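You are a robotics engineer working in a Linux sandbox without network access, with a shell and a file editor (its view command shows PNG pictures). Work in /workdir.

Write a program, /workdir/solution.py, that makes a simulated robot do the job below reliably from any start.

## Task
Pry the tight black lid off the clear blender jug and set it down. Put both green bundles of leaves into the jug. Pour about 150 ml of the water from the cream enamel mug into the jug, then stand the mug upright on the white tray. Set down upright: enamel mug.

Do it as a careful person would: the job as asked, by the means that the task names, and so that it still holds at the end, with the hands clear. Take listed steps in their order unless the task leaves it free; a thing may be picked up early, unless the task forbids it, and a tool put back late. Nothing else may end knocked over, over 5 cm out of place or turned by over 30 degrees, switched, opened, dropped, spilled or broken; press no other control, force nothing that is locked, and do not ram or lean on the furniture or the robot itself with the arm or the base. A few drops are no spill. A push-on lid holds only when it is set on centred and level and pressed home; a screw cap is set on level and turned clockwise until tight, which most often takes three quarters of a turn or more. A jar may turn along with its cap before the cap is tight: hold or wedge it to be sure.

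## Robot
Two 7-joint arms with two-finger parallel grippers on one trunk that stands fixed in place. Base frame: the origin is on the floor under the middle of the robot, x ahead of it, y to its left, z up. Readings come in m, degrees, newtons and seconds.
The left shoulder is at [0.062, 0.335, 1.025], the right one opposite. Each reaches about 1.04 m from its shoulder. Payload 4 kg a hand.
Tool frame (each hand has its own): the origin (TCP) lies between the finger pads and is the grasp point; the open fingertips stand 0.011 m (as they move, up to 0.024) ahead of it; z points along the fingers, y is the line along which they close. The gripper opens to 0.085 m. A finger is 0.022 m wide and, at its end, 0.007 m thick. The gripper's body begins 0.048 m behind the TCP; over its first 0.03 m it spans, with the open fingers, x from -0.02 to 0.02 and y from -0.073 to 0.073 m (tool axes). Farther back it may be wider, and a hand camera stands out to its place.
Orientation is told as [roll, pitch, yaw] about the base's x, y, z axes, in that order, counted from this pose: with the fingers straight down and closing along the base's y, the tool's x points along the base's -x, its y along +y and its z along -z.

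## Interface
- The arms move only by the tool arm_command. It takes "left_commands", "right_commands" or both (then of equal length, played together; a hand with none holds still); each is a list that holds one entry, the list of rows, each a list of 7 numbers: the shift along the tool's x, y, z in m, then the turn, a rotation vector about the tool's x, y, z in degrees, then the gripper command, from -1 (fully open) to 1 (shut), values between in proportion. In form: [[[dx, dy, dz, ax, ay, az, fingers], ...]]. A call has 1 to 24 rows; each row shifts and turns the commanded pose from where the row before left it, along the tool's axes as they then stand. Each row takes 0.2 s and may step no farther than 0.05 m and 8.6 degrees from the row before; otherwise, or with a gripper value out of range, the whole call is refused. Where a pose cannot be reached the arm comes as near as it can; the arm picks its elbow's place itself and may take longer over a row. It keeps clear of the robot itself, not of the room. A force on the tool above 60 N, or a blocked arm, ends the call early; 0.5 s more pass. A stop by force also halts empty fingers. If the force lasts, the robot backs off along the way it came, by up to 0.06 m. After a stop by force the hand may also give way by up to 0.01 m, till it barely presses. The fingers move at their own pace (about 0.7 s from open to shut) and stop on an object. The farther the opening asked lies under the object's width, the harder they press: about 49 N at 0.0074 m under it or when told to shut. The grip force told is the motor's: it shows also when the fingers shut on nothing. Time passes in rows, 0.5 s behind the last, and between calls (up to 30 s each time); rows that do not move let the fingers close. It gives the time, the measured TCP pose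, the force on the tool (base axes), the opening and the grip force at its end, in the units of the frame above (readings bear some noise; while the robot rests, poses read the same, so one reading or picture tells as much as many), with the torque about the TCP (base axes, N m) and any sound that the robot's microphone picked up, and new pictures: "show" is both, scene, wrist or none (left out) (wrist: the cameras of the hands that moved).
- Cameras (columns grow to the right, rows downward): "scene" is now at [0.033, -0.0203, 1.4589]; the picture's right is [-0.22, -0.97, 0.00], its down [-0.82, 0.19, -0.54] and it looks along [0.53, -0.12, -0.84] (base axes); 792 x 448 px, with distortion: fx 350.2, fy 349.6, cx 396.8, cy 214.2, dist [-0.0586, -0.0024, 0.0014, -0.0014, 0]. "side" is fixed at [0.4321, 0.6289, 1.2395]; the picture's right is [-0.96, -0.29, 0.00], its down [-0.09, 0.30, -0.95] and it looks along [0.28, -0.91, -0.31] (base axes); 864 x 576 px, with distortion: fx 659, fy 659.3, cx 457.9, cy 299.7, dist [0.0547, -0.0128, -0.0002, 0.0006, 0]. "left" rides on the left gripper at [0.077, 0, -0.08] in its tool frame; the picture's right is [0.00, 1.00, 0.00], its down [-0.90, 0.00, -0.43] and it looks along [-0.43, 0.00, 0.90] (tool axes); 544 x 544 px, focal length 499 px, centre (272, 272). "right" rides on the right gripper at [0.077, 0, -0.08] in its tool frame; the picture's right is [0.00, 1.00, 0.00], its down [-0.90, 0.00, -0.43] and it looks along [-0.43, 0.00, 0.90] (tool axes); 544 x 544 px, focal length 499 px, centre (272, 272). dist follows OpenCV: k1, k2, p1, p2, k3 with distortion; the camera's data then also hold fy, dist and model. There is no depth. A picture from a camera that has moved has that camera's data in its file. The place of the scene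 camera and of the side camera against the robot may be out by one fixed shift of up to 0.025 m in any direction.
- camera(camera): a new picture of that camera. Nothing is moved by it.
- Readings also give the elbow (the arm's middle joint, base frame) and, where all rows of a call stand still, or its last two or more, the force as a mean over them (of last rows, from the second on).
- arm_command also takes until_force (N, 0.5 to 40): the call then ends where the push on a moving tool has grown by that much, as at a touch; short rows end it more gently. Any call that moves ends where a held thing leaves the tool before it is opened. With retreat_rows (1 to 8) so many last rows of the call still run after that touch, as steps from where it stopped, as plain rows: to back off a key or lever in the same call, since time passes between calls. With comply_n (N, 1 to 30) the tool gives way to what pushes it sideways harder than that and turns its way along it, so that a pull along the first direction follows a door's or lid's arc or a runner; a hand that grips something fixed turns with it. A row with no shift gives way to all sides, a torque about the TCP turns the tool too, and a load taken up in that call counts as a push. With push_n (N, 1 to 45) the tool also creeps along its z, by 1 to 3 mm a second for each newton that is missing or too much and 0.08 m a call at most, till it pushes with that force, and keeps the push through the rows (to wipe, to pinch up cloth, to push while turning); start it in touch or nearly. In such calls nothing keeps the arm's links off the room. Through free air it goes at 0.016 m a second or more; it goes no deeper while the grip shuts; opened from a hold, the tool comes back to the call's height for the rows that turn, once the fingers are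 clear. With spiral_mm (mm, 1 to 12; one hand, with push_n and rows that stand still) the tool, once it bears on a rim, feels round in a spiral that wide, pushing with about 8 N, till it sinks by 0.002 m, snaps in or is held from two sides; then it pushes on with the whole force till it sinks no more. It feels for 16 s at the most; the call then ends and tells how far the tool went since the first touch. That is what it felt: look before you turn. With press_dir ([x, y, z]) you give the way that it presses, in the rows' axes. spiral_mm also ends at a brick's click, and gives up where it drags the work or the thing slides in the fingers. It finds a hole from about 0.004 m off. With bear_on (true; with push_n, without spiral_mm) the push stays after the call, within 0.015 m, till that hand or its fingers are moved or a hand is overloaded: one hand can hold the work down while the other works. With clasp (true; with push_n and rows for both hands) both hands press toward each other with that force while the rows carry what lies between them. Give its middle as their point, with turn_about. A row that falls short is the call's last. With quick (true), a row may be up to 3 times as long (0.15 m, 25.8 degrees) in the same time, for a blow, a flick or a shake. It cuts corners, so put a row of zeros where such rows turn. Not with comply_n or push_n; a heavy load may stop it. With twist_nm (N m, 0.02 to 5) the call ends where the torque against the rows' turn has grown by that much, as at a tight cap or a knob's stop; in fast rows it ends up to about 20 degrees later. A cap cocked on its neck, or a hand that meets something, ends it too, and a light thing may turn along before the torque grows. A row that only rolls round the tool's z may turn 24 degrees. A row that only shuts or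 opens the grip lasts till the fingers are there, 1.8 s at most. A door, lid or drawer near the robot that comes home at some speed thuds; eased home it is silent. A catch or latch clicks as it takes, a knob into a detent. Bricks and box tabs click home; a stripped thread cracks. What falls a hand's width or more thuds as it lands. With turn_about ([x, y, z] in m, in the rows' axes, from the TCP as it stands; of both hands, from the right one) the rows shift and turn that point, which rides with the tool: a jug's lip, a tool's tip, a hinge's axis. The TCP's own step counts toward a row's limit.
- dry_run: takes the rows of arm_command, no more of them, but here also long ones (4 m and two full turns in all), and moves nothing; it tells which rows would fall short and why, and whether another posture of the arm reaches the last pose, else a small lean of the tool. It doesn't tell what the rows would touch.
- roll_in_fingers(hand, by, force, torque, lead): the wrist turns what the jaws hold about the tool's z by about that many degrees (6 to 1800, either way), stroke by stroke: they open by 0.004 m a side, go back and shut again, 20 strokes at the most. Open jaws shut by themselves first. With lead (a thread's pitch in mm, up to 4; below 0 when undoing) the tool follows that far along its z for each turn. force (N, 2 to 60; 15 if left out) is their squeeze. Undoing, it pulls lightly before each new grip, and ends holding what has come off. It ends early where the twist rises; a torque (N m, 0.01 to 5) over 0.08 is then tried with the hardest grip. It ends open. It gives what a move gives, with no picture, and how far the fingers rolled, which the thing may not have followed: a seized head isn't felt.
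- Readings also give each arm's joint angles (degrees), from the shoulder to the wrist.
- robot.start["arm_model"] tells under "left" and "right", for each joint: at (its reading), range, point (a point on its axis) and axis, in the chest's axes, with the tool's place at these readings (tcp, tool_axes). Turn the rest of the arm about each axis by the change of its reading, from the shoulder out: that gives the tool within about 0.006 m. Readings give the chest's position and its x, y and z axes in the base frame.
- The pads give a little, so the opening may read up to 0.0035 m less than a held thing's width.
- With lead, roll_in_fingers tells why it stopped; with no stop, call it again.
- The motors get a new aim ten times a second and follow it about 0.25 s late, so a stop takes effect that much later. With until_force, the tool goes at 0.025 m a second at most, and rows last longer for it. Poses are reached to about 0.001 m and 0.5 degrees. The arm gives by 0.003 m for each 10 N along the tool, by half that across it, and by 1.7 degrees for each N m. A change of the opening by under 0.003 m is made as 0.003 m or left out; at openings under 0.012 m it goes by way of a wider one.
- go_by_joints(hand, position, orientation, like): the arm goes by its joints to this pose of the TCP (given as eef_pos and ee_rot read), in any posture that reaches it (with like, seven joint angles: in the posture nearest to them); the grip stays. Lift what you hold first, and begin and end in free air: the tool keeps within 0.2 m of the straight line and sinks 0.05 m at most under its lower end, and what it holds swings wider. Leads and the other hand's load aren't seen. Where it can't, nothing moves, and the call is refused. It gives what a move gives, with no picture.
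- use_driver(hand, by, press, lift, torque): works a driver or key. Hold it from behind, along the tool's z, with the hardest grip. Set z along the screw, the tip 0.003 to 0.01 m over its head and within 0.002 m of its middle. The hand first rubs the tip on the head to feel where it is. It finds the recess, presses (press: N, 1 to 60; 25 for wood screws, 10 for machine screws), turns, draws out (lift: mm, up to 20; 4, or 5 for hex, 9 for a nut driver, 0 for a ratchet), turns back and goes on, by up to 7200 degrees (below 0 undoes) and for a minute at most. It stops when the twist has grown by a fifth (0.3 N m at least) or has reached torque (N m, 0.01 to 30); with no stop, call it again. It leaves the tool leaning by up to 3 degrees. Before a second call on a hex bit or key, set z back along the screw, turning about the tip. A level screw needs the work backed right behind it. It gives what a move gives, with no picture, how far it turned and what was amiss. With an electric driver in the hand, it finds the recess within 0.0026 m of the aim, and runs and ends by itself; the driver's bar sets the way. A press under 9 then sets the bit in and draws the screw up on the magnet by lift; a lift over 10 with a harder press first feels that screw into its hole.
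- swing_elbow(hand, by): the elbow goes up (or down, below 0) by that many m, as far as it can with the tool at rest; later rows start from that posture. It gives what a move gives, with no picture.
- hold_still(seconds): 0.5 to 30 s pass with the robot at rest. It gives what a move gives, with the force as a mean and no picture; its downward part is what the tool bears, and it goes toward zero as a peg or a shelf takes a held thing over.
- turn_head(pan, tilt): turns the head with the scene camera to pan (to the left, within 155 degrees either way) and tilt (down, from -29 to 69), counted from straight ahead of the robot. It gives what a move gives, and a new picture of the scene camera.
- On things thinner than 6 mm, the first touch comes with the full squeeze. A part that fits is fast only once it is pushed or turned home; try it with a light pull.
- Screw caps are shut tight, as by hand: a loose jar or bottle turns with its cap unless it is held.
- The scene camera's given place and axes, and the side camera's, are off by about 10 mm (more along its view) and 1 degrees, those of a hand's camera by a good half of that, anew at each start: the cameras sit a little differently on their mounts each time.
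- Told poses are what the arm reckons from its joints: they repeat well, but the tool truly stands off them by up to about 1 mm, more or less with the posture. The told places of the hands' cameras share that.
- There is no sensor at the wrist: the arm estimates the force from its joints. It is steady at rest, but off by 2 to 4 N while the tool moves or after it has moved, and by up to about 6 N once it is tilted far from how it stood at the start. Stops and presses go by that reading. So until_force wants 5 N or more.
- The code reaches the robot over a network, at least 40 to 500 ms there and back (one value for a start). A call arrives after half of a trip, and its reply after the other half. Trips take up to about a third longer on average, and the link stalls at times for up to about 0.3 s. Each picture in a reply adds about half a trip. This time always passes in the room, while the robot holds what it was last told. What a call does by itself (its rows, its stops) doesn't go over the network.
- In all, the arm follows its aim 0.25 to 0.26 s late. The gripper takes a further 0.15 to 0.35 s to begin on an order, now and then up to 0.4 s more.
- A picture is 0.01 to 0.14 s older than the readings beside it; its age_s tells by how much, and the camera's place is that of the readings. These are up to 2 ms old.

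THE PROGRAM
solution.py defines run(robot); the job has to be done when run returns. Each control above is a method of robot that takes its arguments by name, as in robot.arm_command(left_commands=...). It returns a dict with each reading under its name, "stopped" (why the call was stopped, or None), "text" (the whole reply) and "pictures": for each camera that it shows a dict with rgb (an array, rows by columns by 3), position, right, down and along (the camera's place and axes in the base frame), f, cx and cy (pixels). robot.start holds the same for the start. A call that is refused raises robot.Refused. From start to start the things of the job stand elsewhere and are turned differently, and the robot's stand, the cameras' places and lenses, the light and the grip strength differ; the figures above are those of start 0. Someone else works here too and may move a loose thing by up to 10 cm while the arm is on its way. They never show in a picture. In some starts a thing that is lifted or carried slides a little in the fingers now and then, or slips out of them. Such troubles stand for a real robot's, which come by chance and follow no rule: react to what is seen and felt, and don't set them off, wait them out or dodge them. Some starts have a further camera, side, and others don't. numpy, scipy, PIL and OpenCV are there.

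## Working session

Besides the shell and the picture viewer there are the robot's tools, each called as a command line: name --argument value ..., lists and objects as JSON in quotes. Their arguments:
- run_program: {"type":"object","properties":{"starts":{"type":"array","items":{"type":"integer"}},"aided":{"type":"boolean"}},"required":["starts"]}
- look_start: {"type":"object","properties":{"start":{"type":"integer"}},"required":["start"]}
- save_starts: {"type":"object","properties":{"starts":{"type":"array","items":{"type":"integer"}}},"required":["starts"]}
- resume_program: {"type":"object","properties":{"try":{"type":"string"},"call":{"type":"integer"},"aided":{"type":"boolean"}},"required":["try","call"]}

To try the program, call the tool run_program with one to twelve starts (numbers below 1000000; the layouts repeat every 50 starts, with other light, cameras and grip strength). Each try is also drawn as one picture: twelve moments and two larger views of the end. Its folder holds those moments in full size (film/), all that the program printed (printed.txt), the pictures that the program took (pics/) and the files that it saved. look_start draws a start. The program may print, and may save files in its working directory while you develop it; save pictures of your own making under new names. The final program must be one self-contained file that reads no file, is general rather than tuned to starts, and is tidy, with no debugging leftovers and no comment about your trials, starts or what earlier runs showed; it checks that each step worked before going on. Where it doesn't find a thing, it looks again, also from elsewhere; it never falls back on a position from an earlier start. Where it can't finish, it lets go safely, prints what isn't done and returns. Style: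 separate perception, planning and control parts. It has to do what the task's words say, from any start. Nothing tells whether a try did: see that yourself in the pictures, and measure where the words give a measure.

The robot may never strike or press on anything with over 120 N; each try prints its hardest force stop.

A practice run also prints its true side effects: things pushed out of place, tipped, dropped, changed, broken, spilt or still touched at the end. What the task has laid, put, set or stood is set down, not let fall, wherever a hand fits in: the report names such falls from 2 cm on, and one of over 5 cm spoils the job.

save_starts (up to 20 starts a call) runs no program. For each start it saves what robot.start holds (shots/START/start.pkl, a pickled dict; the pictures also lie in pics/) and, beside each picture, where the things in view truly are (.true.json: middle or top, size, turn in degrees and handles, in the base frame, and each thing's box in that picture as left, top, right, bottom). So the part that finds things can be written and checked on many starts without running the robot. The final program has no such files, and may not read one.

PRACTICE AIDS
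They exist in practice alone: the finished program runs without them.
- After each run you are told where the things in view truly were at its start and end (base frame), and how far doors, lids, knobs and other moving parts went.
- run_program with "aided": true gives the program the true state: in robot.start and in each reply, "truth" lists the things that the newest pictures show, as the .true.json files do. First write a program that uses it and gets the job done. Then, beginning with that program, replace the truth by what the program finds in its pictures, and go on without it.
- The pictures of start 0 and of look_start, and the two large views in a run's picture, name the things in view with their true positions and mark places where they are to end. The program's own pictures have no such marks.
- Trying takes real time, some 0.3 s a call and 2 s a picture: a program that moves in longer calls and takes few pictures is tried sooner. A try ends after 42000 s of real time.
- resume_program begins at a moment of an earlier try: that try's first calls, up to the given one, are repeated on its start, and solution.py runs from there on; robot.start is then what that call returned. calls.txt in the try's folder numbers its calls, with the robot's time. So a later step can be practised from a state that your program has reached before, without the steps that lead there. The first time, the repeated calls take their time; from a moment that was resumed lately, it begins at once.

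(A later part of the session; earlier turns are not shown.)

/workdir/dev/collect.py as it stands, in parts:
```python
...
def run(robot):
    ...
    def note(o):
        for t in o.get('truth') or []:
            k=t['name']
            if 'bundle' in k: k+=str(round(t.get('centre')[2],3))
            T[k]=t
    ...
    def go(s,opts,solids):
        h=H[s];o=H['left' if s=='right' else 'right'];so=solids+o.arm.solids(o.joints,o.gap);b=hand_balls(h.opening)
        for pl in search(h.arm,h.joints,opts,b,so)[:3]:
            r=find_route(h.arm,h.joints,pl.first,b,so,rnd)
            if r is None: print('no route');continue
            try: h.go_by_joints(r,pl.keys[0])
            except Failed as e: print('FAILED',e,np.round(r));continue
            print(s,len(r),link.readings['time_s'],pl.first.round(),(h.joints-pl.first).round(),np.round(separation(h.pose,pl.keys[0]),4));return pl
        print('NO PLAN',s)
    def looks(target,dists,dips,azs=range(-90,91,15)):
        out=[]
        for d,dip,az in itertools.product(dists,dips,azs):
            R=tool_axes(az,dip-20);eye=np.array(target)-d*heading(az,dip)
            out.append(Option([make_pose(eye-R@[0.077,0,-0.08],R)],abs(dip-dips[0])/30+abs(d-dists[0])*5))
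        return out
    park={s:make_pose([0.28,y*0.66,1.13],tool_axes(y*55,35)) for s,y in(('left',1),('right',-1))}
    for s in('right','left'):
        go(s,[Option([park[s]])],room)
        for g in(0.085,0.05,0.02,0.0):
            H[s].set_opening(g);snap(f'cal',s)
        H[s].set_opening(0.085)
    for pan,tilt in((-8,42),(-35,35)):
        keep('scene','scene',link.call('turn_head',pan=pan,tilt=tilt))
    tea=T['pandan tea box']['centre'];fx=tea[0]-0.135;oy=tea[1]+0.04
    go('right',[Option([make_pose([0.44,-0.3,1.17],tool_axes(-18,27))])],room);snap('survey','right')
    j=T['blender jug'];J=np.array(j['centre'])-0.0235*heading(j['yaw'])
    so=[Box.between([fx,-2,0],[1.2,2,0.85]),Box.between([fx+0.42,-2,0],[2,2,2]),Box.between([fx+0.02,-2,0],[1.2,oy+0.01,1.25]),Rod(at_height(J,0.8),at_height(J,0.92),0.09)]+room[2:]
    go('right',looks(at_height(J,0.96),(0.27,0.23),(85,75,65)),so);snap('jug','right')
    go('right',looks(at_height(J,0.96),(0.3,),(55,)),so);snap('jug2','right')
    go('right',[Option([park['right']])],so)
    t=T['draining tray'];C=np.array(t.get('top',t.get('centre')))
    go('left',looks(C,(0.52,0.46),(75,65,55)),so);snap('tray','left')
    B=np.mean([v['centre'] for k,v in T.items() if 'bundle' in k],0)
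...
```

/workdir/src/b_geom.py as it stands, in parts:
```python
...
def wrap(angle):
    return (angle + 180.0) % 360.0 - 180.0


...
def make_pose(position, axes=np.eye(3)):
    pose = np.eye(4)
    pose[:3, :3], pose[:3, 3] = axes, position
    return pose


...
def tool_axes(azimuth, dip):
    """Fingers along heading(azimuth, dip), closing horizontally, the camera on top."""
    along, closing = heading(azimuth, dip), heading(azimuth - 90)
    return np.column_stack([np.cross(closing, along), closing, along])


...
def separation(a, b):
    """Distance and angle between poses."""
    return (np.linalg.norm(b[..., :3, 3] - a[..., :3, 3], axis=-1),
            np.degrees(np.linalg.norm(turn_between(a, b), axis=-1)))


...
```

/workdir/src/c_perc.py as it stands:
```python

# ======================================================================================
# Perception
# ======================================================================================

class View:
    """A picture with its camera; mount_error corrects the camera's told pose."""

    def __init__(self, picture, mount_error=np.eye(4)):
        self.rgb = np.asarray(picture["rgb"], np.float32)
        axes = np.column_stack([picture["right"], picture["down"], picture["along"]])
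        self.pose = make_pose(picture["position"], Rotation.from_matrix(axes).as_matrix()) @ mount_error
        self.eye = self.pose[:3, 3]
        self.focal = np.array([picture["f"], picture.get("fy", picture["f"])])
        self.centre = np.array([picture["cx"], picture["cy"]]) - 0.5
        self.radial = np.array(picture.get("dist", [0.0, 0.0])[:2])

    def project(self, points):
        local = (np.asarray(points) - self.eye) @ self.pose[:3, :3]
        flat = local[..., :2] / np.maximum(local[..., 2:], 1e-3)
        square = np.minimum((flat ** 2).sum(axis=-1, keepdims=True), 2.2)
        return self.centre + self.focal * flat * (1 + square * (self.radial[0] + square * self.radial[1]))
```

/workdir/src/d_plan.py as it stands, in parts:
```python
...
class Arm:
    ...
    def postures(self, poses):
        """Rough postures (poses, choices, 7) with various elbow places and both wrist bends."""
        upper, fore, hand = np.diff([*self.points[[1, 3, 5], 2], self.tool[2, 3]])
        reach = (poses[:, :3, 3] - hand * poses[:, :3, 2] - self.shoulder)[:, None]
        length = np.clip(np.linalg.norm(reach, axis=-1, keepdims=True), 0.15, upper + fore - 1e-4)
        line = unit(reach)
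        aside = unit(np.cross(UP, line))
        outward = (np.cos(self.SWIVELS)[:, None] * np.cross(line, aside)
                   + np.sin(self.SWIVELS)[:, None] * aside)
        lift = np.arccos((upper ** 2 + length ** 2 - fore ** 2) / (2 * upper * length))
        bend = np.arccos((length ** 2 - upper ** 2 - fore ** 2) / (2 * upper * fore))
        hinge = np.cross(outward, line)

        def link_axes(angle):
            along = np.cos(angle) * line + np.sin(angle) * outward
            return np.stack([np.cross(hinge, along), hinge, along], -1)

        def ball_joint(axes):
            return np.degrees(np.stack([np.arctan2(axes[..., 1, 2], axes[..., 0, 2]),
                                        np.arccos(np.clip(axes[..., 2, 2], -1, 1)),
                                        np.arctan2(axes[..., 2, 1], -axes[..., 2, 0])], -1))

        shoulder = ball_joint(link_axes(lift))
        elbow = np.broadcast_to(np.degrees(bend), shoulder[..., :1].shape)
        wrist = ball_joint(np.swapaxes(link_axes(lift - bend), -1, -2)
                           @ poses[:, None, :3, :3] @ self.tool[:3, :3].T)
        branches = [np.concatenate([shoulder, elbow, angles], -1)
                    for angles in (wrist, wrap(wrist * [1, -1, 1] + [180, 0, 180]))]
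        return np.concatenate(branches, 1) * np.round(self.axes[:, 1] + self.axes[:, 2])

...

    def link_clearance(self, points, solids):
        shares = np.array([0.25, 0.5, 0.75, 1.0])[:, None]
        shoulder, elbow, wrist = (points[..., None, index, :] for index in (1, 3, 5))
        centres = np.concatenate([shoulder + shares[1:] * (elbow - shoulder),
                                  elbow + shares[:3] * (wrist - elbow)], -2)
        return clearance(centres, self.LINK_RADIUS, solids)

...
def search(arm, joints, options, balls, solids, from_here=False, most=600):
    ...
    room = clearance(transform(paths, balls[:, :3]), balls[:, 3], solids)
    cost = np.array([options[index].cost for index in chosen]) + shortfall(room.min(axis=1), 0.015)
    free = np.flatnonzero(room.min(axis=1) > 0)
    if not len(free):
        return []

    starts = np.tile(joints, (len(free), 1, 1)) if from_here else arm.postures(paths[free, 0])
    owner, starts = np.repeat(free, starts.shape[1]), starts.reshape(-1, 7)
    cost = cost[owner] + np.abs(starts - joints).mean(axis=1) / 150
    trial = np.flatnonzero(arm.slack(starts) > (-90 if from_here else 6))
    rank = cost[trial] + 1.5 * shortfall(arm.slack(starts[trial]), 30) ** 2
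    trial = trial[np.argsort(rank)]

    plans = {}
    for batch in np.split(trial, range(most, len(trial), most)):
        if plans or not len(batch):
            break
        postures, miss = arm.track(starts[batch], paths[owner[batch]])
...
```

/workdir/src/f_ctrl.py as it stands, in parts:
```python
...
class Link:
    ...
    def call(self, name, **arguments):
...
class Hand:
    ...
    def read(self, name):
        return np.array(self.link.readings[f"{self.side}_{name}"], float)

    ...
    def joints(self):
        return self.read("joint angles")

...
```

View /workdir/dev/m1.jpg

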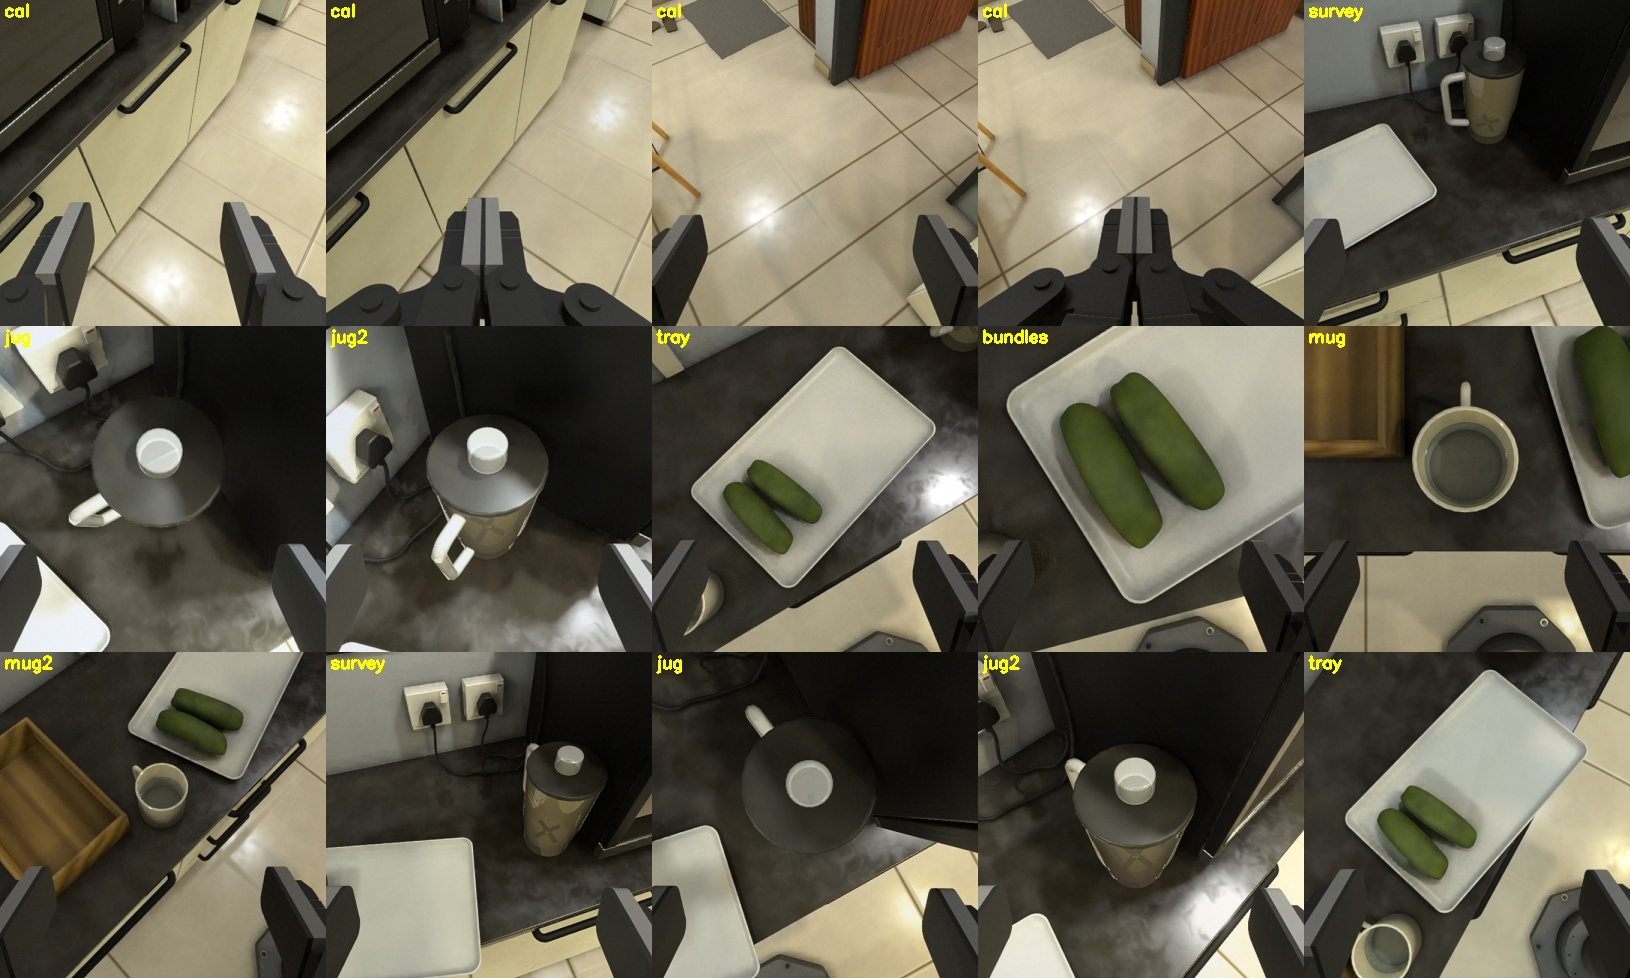

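View /workdir/dev/m2.jpg

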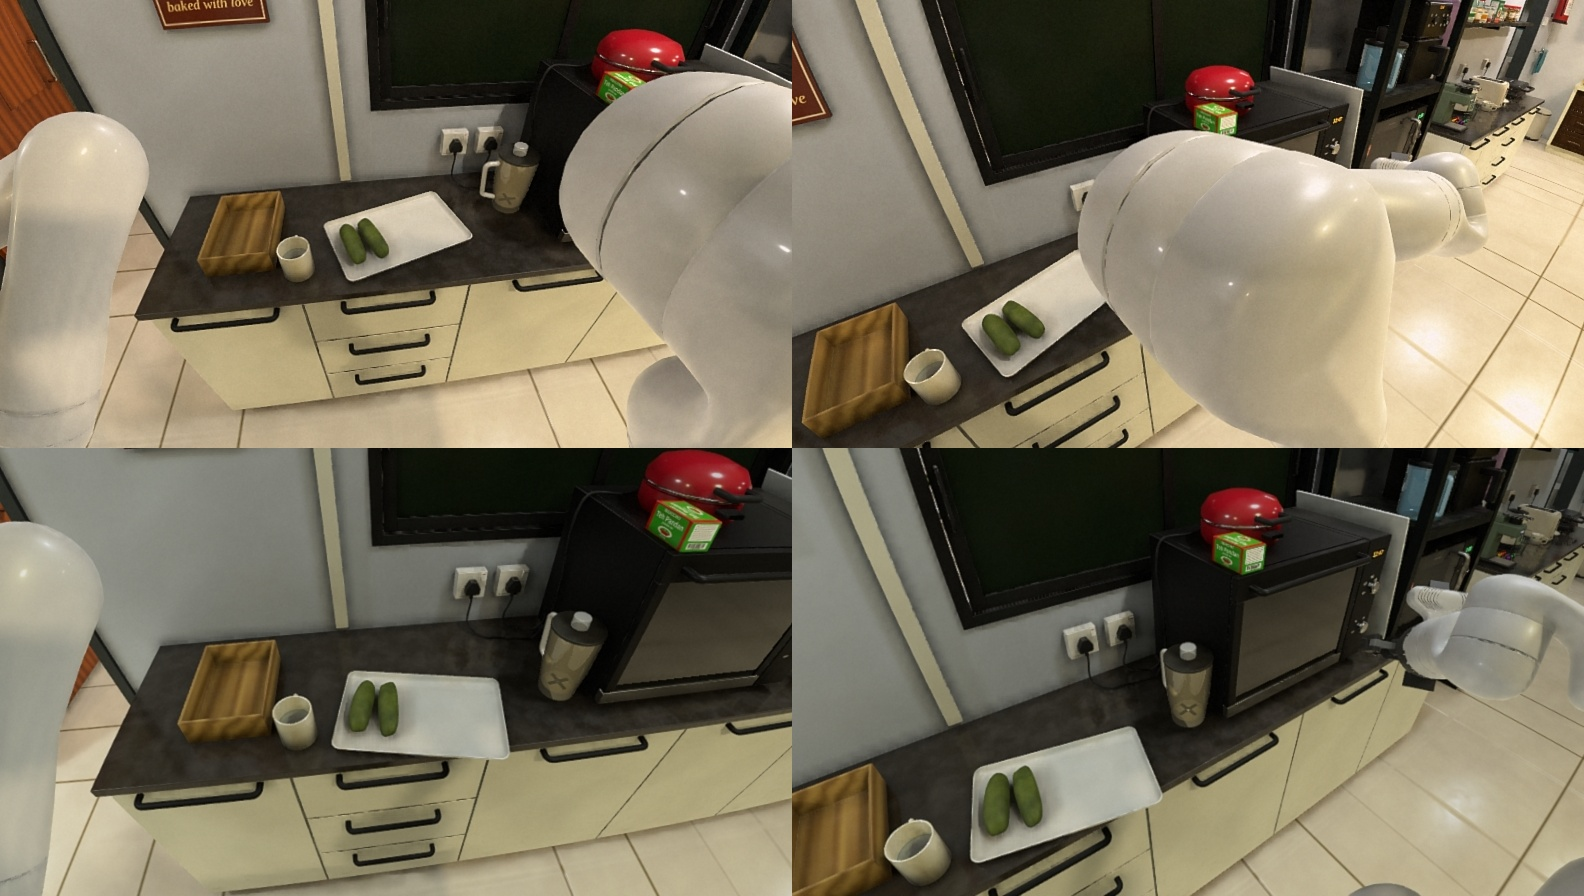

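```bash
cd /workdir/src; python3 - <<'EOF'
s=open('d_plan.py').read()
s=s.replace("""        shoulder = ball_joint(link_axes(lift))
""","""        def mirrored(angles):
            return wrap(angles * [1, -1, 1] + [180, 0, 180])

        shoulder = ball_joint(link_axes(lift))
        shoulder = np.where(np.abs(shoulder[..., 2:]) > 120, mirrored(shoulder), shoulder)
""")
s=s.replace("""        branches = [np.concatenate([shoulder, elbow, angles], -1)
                    for angles in (wrist, wrap(wrist * [1, -1, 1] + [180, 0, 180]))]
""","""        branches = [np.concatenate([shoulder, elbow, angles], -1) for angles in (wrist, mirrored(wrist))]
""")
s=s.replace("""    cost = cost[owner] + np.abs(starts - joints).mean(axis=1) / 150
""","""    cost = cost[owner] + np.abs(starts - joints).mean(axis=1) / 150 + arm.strain(starts)
""")
s=s.replace("""    def link_clearance(self""","""    def strain(self, joints):
        \"\"\"How far postures are from the easy ones, with the elbow up and ahead.\"\"\"
        return (((joints[..., 2] / 150) ** 2 + (joints[..., 4] / 250) ** 2)
                + np.clip(10 - joints[..., 1], 0, None) / 60)

    def link_clearance(self""")
open('d_plan.py','w').write(s)
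s=open('../dev/collect.py').read()
s=s.replace("make_pose([0.28,y*0.66,1.13],tool_axes(y*55,35))","make_pose([0.24,y*0.9,1.08],tool_axes(y*72,45))")
s=s.replace("(0.085,0.05,0.02,0.0)","(0.085,0.06,0.025,0.0)").replace("((-8,42),(-35,35))","((-5,42),)")
s=s.replace("make_pose([0.44,-0.3,1.17],tool_axes(-18,27))])","make_pose([0.49,-0.22,1.13],tool_axes(az,30))]) for az in (-20,)")
s=s.replace("tea=T['pandan tea box']","note(link.call('turn_head',pan=-30,tilt=30));tea=T['pandan tea box']")
open('../dev/collect.py','w').write(s)
EOF
cat a_head.py b_geom.py c_perc.py d_plan.py f_ctrl.py ../dev/collect.py > ../solution.py
```

```text
(no output)
```

run_program --starts '[0,4,7,8]' --aided true

```text
start 0: the program ran to its end; ended at 81 s after 47 calls; force stops 0; side effects: none; picture: runs/013_start0/film.png
truly, at the start (base frame, m): blender jug middle [0.616, -0.455, 0.853], turned -33.0 degrees; pandan bundle middle [0.804, 0.024, 0.787], turned -176.0 degrees; pandan bundle middle [0.806, -0.036, 0.783], turned -168.0 degrees; enamel cup middle [0.596, 0.069, 0.805], turned 178.0 degrees; draining tray top [0.814, -0.113, 0.764], turned -176.0 degrees; blender lid middle [0.596, -0.442, 0.963], turned -33.0 degrees; pandan tea box middle [0.655, -0.615, 1.197], turned 0.0 degrees
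truly, at the end (base frame, m): blender jug middle [0.616, -0.455, 0.853], turned -33.0 degrees; pandan bundle middle [0.804, 0.024, 0.787], turned -176.0 degrees; pandan bundle middle [0.806, -0.036, 0.783], turned -168.0 degrees; enamel cup middle [0.596, 0.069, 0.805], turned 178.0 degrees; draining tray top [0.814, -0.113, 0.764], turned -176.0 degrees; oven heat dial middle [0.585, -1.078, 1.03], turned to 0.0 degrees (shut 0.0, open 270.0); oven door middle [0.608, -0.796, 0.981], turned to 0.0 degrees (shut 0.0, open 88.0); oven timer middle [0.585, -1.078, 0.9], turned to 0.0 degrees (shut 0.0, open 270.0)
truly, parts that move: blender rotor turns from 0 (shut) to 360 (open) degrees: -0 at the start, -0 to -0 on the way, -0 at the end; oven door turns from 0 (shut) to 88 (open) degrees: 0 at the start, 0 to 0 on the way, 0 at the end; oven heat dial turns from 0 (shut) to 270 (open) degrees: 0 at the start, 0 to 0 on the way, 0 at the end; oven timer turns from 0 (shut) to 270 (open) degrees: 0 at the start, 0 to 0 on the way, 0 at the end; waffle maker lid turns from 0 (shut) to 95 (open) degrees: -0 at the start, -0 to -0 on the way, -0 at the end; sideboard top drawer slides from 0 (shut) to 280 (open) mm: 0 at the start, 0 to 0 on the way, 0 at the end; waffle maker socket switch turns from -7 (shut) to 7 (open) degrees: -7 at the start, -7 to -7 on the way, -7 at the end
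right 4 10.6 [-73.  13.  -0. 102.  -2.  19.   2.] [-0.  0.  0. -0. -1.  0.  1.] [0.0009 0.183 ]
left 2 26.7 [-73.  13.  -0. 102.  -2.  19.   2.] [-1.  0. -1. -0.  1.  0. -1.] [3.000e-04 3.097e-01]
right 4 45.9 [  49.   -0.    0.  121.   72.   58. -110.] [-12.   0. -12.  -1.  -0.  -0.   0.] [0.0008 0.2066]
right 2 49.8 [  3.  12.   0.  83.  20.  68. -53.] [ 0.  0. -0.  0.  0. -0. -0.] [0.0004 0.2075]
right 2 54.0 [  35.   19.    0.  100.   56.   78. -116.] [ 0.  0.  0. -0. -0. -0.  0.] [0.0002 0.1203]
right 4 64.1 [-73.  13.  -0. 102.  -2.  19.   2.] [ 1. -0.  1. -0. -0.  0.  0.] [0.0004 0.183 ]
left 2 70.3 [30. 34. -0. 50.  0. 61. -1.] [-1.  0. -1. -0.  1.  0. -0.] [0.001 0.2  ]
left 2 72.1 [ 27.  50.  -0.  52.   6.  54. -15.] [-0. -0. -0.  1.  0. -1. -0.] [0.0006 0.3162]
left 2 75.3 [ 30.  23.  -0. 100.  11.  34. -23.] [ 1. -0.  2.  0. -1. -0.  1.] [0.0004 0.2236]
left 2 80.7 [ 67.  13.   0.  90.  46.  75. -93.] [ 0.  0.  0. -0. -0. -0.  0.] [0.0003 0.2142]

start 4: the program ran to its end; ended at 79 s after 45 calls; force stops 0; side effects: none; picture: runs/013_start4/film.png
truly, at the start (base frame, m): blender jug middle [0.722, -0.35, 0.853], turned 63.0 degrees; pandan bundle middle [0.833, 0.035, 0.787], turned 100.0 degrees; pandan bundle middle [0.774, 0.027, 0.783], turned 108.0 degrees; enamel cup middle [0.789, 0.25, 0.805], turned -84.0 degrees; draining tray top [0.698, 0.011, 0.764], turned 100.0 degrees; pandan tea box middle [0.655, -0.615, 1.197], turned 0.0 degrees; oven door middle [0.608, -0.796, 0.981], turned to 0.0 degrees (shut 0.0, open 88.0)
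truly, at the end (base frame, m): blender jug middle [0.722, -0.35, 0.853], turned 63.0 degrees; pandan bundle middle [0.833, 0.035, 0.787], turned 100.0 degrees; pandan bundle middle [0.774, 0.027, 0.783], turned 108.0 degrees; enamel cup middle [0.789, 0.25, 0.805], turned -84.0 degrees; draining tray top [0.698, 0.011, 0.764], turned 100.0 degrees; oven heat dial middle [0.585, -1.078, 1.03], turned to 0.0 degrees (shut 0.0, open 270.0); oven door middle [0.608, -0.796, 0.981], turned to 0.0 degrees (shut 0.0, open 88.0); wooden tray middle [0.76, 0.474, 0.795], turned 0.0 degrees; oven timer middle [0.585, -1.078, 0.9], turned to 0.0 degrees (shut 0.0, open 270.0)
truly, parts that move: oven door turns from 0 (shut) to 88 (open) degrees: 0 at the start, 0 to 0 on the way, 0 at the end; oven heat dial turns from 0 (shut) to 270 (open) degrees: 0 at the start, 0 to 0 on the way, 0 at the end; oven timer turns from 0 (shut) to 270 (open) degrees: 0 at the start, 0 to 0 on the way, 0 at the end; waffle maker lid turns from 0 (shut) to 95 (open) degrees: -0 at the start, -0 to -0 on the way, -0 at the end; blender rotor turns from 0 (shut) to 360 (open) degrees: -0 at the start, -0 to -0 on the way, -0 at the end; waffle maker socket switch turns from -7 (shut) to 7 (open) degrees: -7 at the start, -7 to -7 on the way, -7 at the end; oven socket switch turns from -7 (shut) to 7 (open) degrees: 7 at the start, 7 to 7 on the way, 7 at the end; sideboard top drawer slides from 0 (shut) to 280 (open) mm: 0 at the start, 0 to 0 on the way, 0 at the end
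right 2 8.1 [-73.  13.  -0. 102.  -2.  19.   2.] [-0. -0. -0.  0.  1. -0. -1.] [0.0003 0.1474]
left 2 24.3 [-73.  13.  -0. 102.  -2.  19.   2.] [-1.  0. -1.  0.  2. -0. -1.] [0.0006 0.3218]
right 4 44.1 [  49.   -0.    0.  121.   72.   58. -110.] [-5.  0. -5. -0. -0.  0.  0.] [0.0004 0.2236]
right 2 49.7 [  6.  25.   0.  66.  15.  70. -39.] [ 0.  0. -0. -0.  0.  0. -0.] [0.0006 0.2   ]
right 2 54.1 [  34.   36.    0.   72.   55.   84. -107.] [ 0. -0.  1.  0. -0. -0.  0.] [0.0005 0.178 ]
right 4 63.7 [-73.  13.  -0. 102.  -2.  19.   2.] [-1.  0. -1. -0.  1.  0. -1.] [1.000e-04 1.782e-01]
left 2 69.7 [24. 10.  0. 85. -5. 51.  9.] [-1. -0. -1.  0.  1. -0. -1.] [0.0004 0.3661]
left 2 72.5 [19. 47. -0. 57. -6. 51. 13.] [-0. -0. -1.  0.  1. -0. -0.] [0.0004 0.1414]
left 2 74.5 [ 2. 37. -0. 74. -8. 44. 18.] [ 0.  0.  0. -0. -0.  0.  0.] [0.0003 0.1   ]
left 2 78.3 [-20.  13.   0.  90. -43.  53.  69.] [-1. -0. -2. -0.  1. -0. -1.] [0.0008 0.3125]

start 7: the program ran to its end; ended at 79 s after 46 calls; force stops 0; side effects: none; picture: runs/013_start7/film.png
truly, at the start (base frame, m): blender jug middle [0.593, -0.424, 0.853], turned -115.0 degrees; pandan bundle middle [0.829, 0.07, 0.787], turned 115.0 degrees; pandan bundle middle [0.774, 0.048, 0.783], turned 123.0 degrees; enamel cup middle [0.575, 0.277, 0.805], turned 85.0 degrees; draining tray top [0.705, 0.012, 0.764], turned 115.0 degrees; blender lid middle [0.603, -0.403, 0.963], turned -114.0 degrees; pandan tea box middle [0.655, -0.565, 1.197], turned 0.0 degrees
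truly, at the end (base frame, m): blender jug middle [0.593, -0.424, 0.853], turned -115.0 degrees; pandan bundle middle [0.829, 0.07, 0.787], turned 115.0 degrees; pandan bundle middle [0.774, 0.048, 0.783], turned 123.0 degrees; enamel cup middle [0.575, 0.277, 0.805], turned 85.0 degrees; draining tray top [0.705, 0.012, 0.764], turned 115.0 degrees; oven heat dial middle [0.585, -1.028, 1.03], turned to 0.0 degrees (shut 0.0, open 270.0); oven timer middle [0.585, -1.028, 0.9], turned to 0.0 degrees (shut 0.0, open 270.0); oven door middle [0.608, -0.746, 0.981], turned to 0.0 degrees (shut 0.0, open 88.0)
truly, parts that move: oven door turns from 0 (shut) to 88 (open) degrees: 0 at the start, 0 to 0 on the way, 0 at the end; oven heat dial turns from 0 (shut) to 270 (open) degrees: 0 at the start, 0 to 0 on the way, 0 at the end; oven timer turns from 0 (shut) to 270 (open) degrees: 0 at the start, 0 to 0 on the way, 0 at the end; blender rotor turns from 0 (shut) to 360 (open) degrees: -0 at the start, -0 to -0 on the way, -0 at the end; waffle maker lid turns from 0 (shut) to 95 (open) degrees: -0 at the start, -0 to -0 on the way, -0 at the end; sideboard top drawer slides from 0 (shut) to 280 (open) mm: 0 at the start, 0 to 0 on the way, 0 at the end
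right 4 10.3 [-73.  13.  -0. 102.  -2.  19.   2.] [-2.  0. -2.  0.  2. -0. -1.] [0.0007 0.2   ]
left 2 25.6 [-73.  13.  -0. 102.  -2.  19.   2.] [ 1. -0.  2. -0. -1.  0.  1.] [0.0002 0.1782]
right 4 44.3 [  49.   -0.    0.  121.   72.   58. -110.] [-12.   0. -12.  -0.  -0.  -0.  -0.] [0.0005 0.1849]
right 2 47.8 [  9.  14.   0.  82.  21.  70. -58.] [ 1.  0.  1. -0. -0.  0.  0.] [0.0004 0.1468]
right 2 51.6 [  39.   22.    0.   94.   55.   82. -117.] [ 1.  0.  1.  0. -0. -0.  0.] [0.0002 0.1   ]
right 4 61.1 [-73.  13.  -0. 102.  -2.  19.   2.] [-1. -0. -1.  0.  1. -0. -1.] [0.0002 0.1   ]
left 2 67.1 [23. 11.  0. 84. -5. 50.  9.] [-0.  0. -1.  0.  1. -0. -1.] [0.0004 0.1774]
left 2 69.5 [17. 46. -0. 61. -7. 49. 17.] [-0. -0. -1.  0.  0. -0. -0.] [0.0005 0.1414]
left 2 72.9 [  3.  12.  -0. 116. -11.  28.  20.] [-0. -0. -0.  0.  0. -0. -0.] [0.0006 0.1   ]
left 2 78.9 [-43.  16.   0.  86. -44.  91. 107.] [-1.  0. -1.  0.  0. -0. -0.] [0.0005 0.178 ]

start 8: the program crashed; ended at 33 s after 25 calls; force stops 0; side effects: none; picture: runs/013_start8/film.png
truly, at the start (base frame, m): blender jug middle [0.708, -0.441, 0.853], turned -172.0 degrees; pandan bundle middle [0.903, -0.087, 0.787], turned 101.0 degrees; pandan bundle middle [0.845, -0.095, 0.783], turned 109.0 degrees; enamel cup middle [0.726, 0.162, 0.805], turned -59.0 degrees; draining tray top [0.769, -0.113, 0.764], turned 101.0 degrees
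truly, at the end (base frame, m): blender jug middle [0.708, -0.441, 0.853], turned -172.0 degrees; pandan bundle middle [0.903, -0.087, 0.787], turned 101.0 degrees; pandan bundle middle [0.845, -0.095, 0.783], turned 109.0 degrees; enamel cup middle [0.726, 0.162, 0.805], turned -59.0 degrees; draining tray top [0.769, -0.113, 0.764], turned 101.0 degrees; oven heat dial middle [0.635, -1.028, 1.03], turned to 0.0 degrees (shut 0.0, open 270.0)
truly, parts that move: oven door turns from 0 (shut) to 88 (open) degrees: 0 at the start, 0 to 0 on the way, 0 at the end; oven heat dial turns from 0 (shut) to 270 (open) degrees: 0 at the start, 0 to 0 on the way, 0 at the end
right 2 7.7 [-73.  13.  -0. 102.  -2.  19.   2.] [-0. -0. -0. -0.  0.  0.  0.] [1.000e-04 2.125e-01]
left 2 23.7 [-73.  13.  -0. 102.  -2.  19.   2.] [-1. -0. -1.  0.  0. -0. -0.] [3.000e-04 3.122e-01]
Traceback (most recent call last):
  File "solution.py", line 621, in run
    note(link.call('turn_head',pan=-30,tilt=30));tea=T['pandan tea box']['centre'];fx=tea[0]-0.135;oy=tea[1]+0.04
                                                     ~^^^^^^^^^^^^^^^^^^
KeyError: 'pandan tea box'
```

```bash
cd /workdir/src; python3 - <<'EOF'
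s=open('../dev/collect.py').read()
s=s.replace("tea=T['pandan tea box']['centre']","tea=[np.array(T[k]['centre'])+d for k,d in(('pandan tea box',0),('oven door',[0.047,0.181,0]),('oven heat dial',[0.07,0.463,0]),('oven timer',[0.07,0.463,0])) if k in T][0];T['tea']=tea")
s=s.replace("print(s,len(r),link.readings['time_s'],pl.first.round(),(h.joints-pl.first).round(),np.round(separation(h.pose,pl.keys[0]),4));","")
open('../dev/collect.py','w').write(s)
EOF
cat a_head.py b_geom.py c_perc.py d_plan.py f_ctrl.py ../dev/collect.py > ../solution.py
```

```text
(no output)
```

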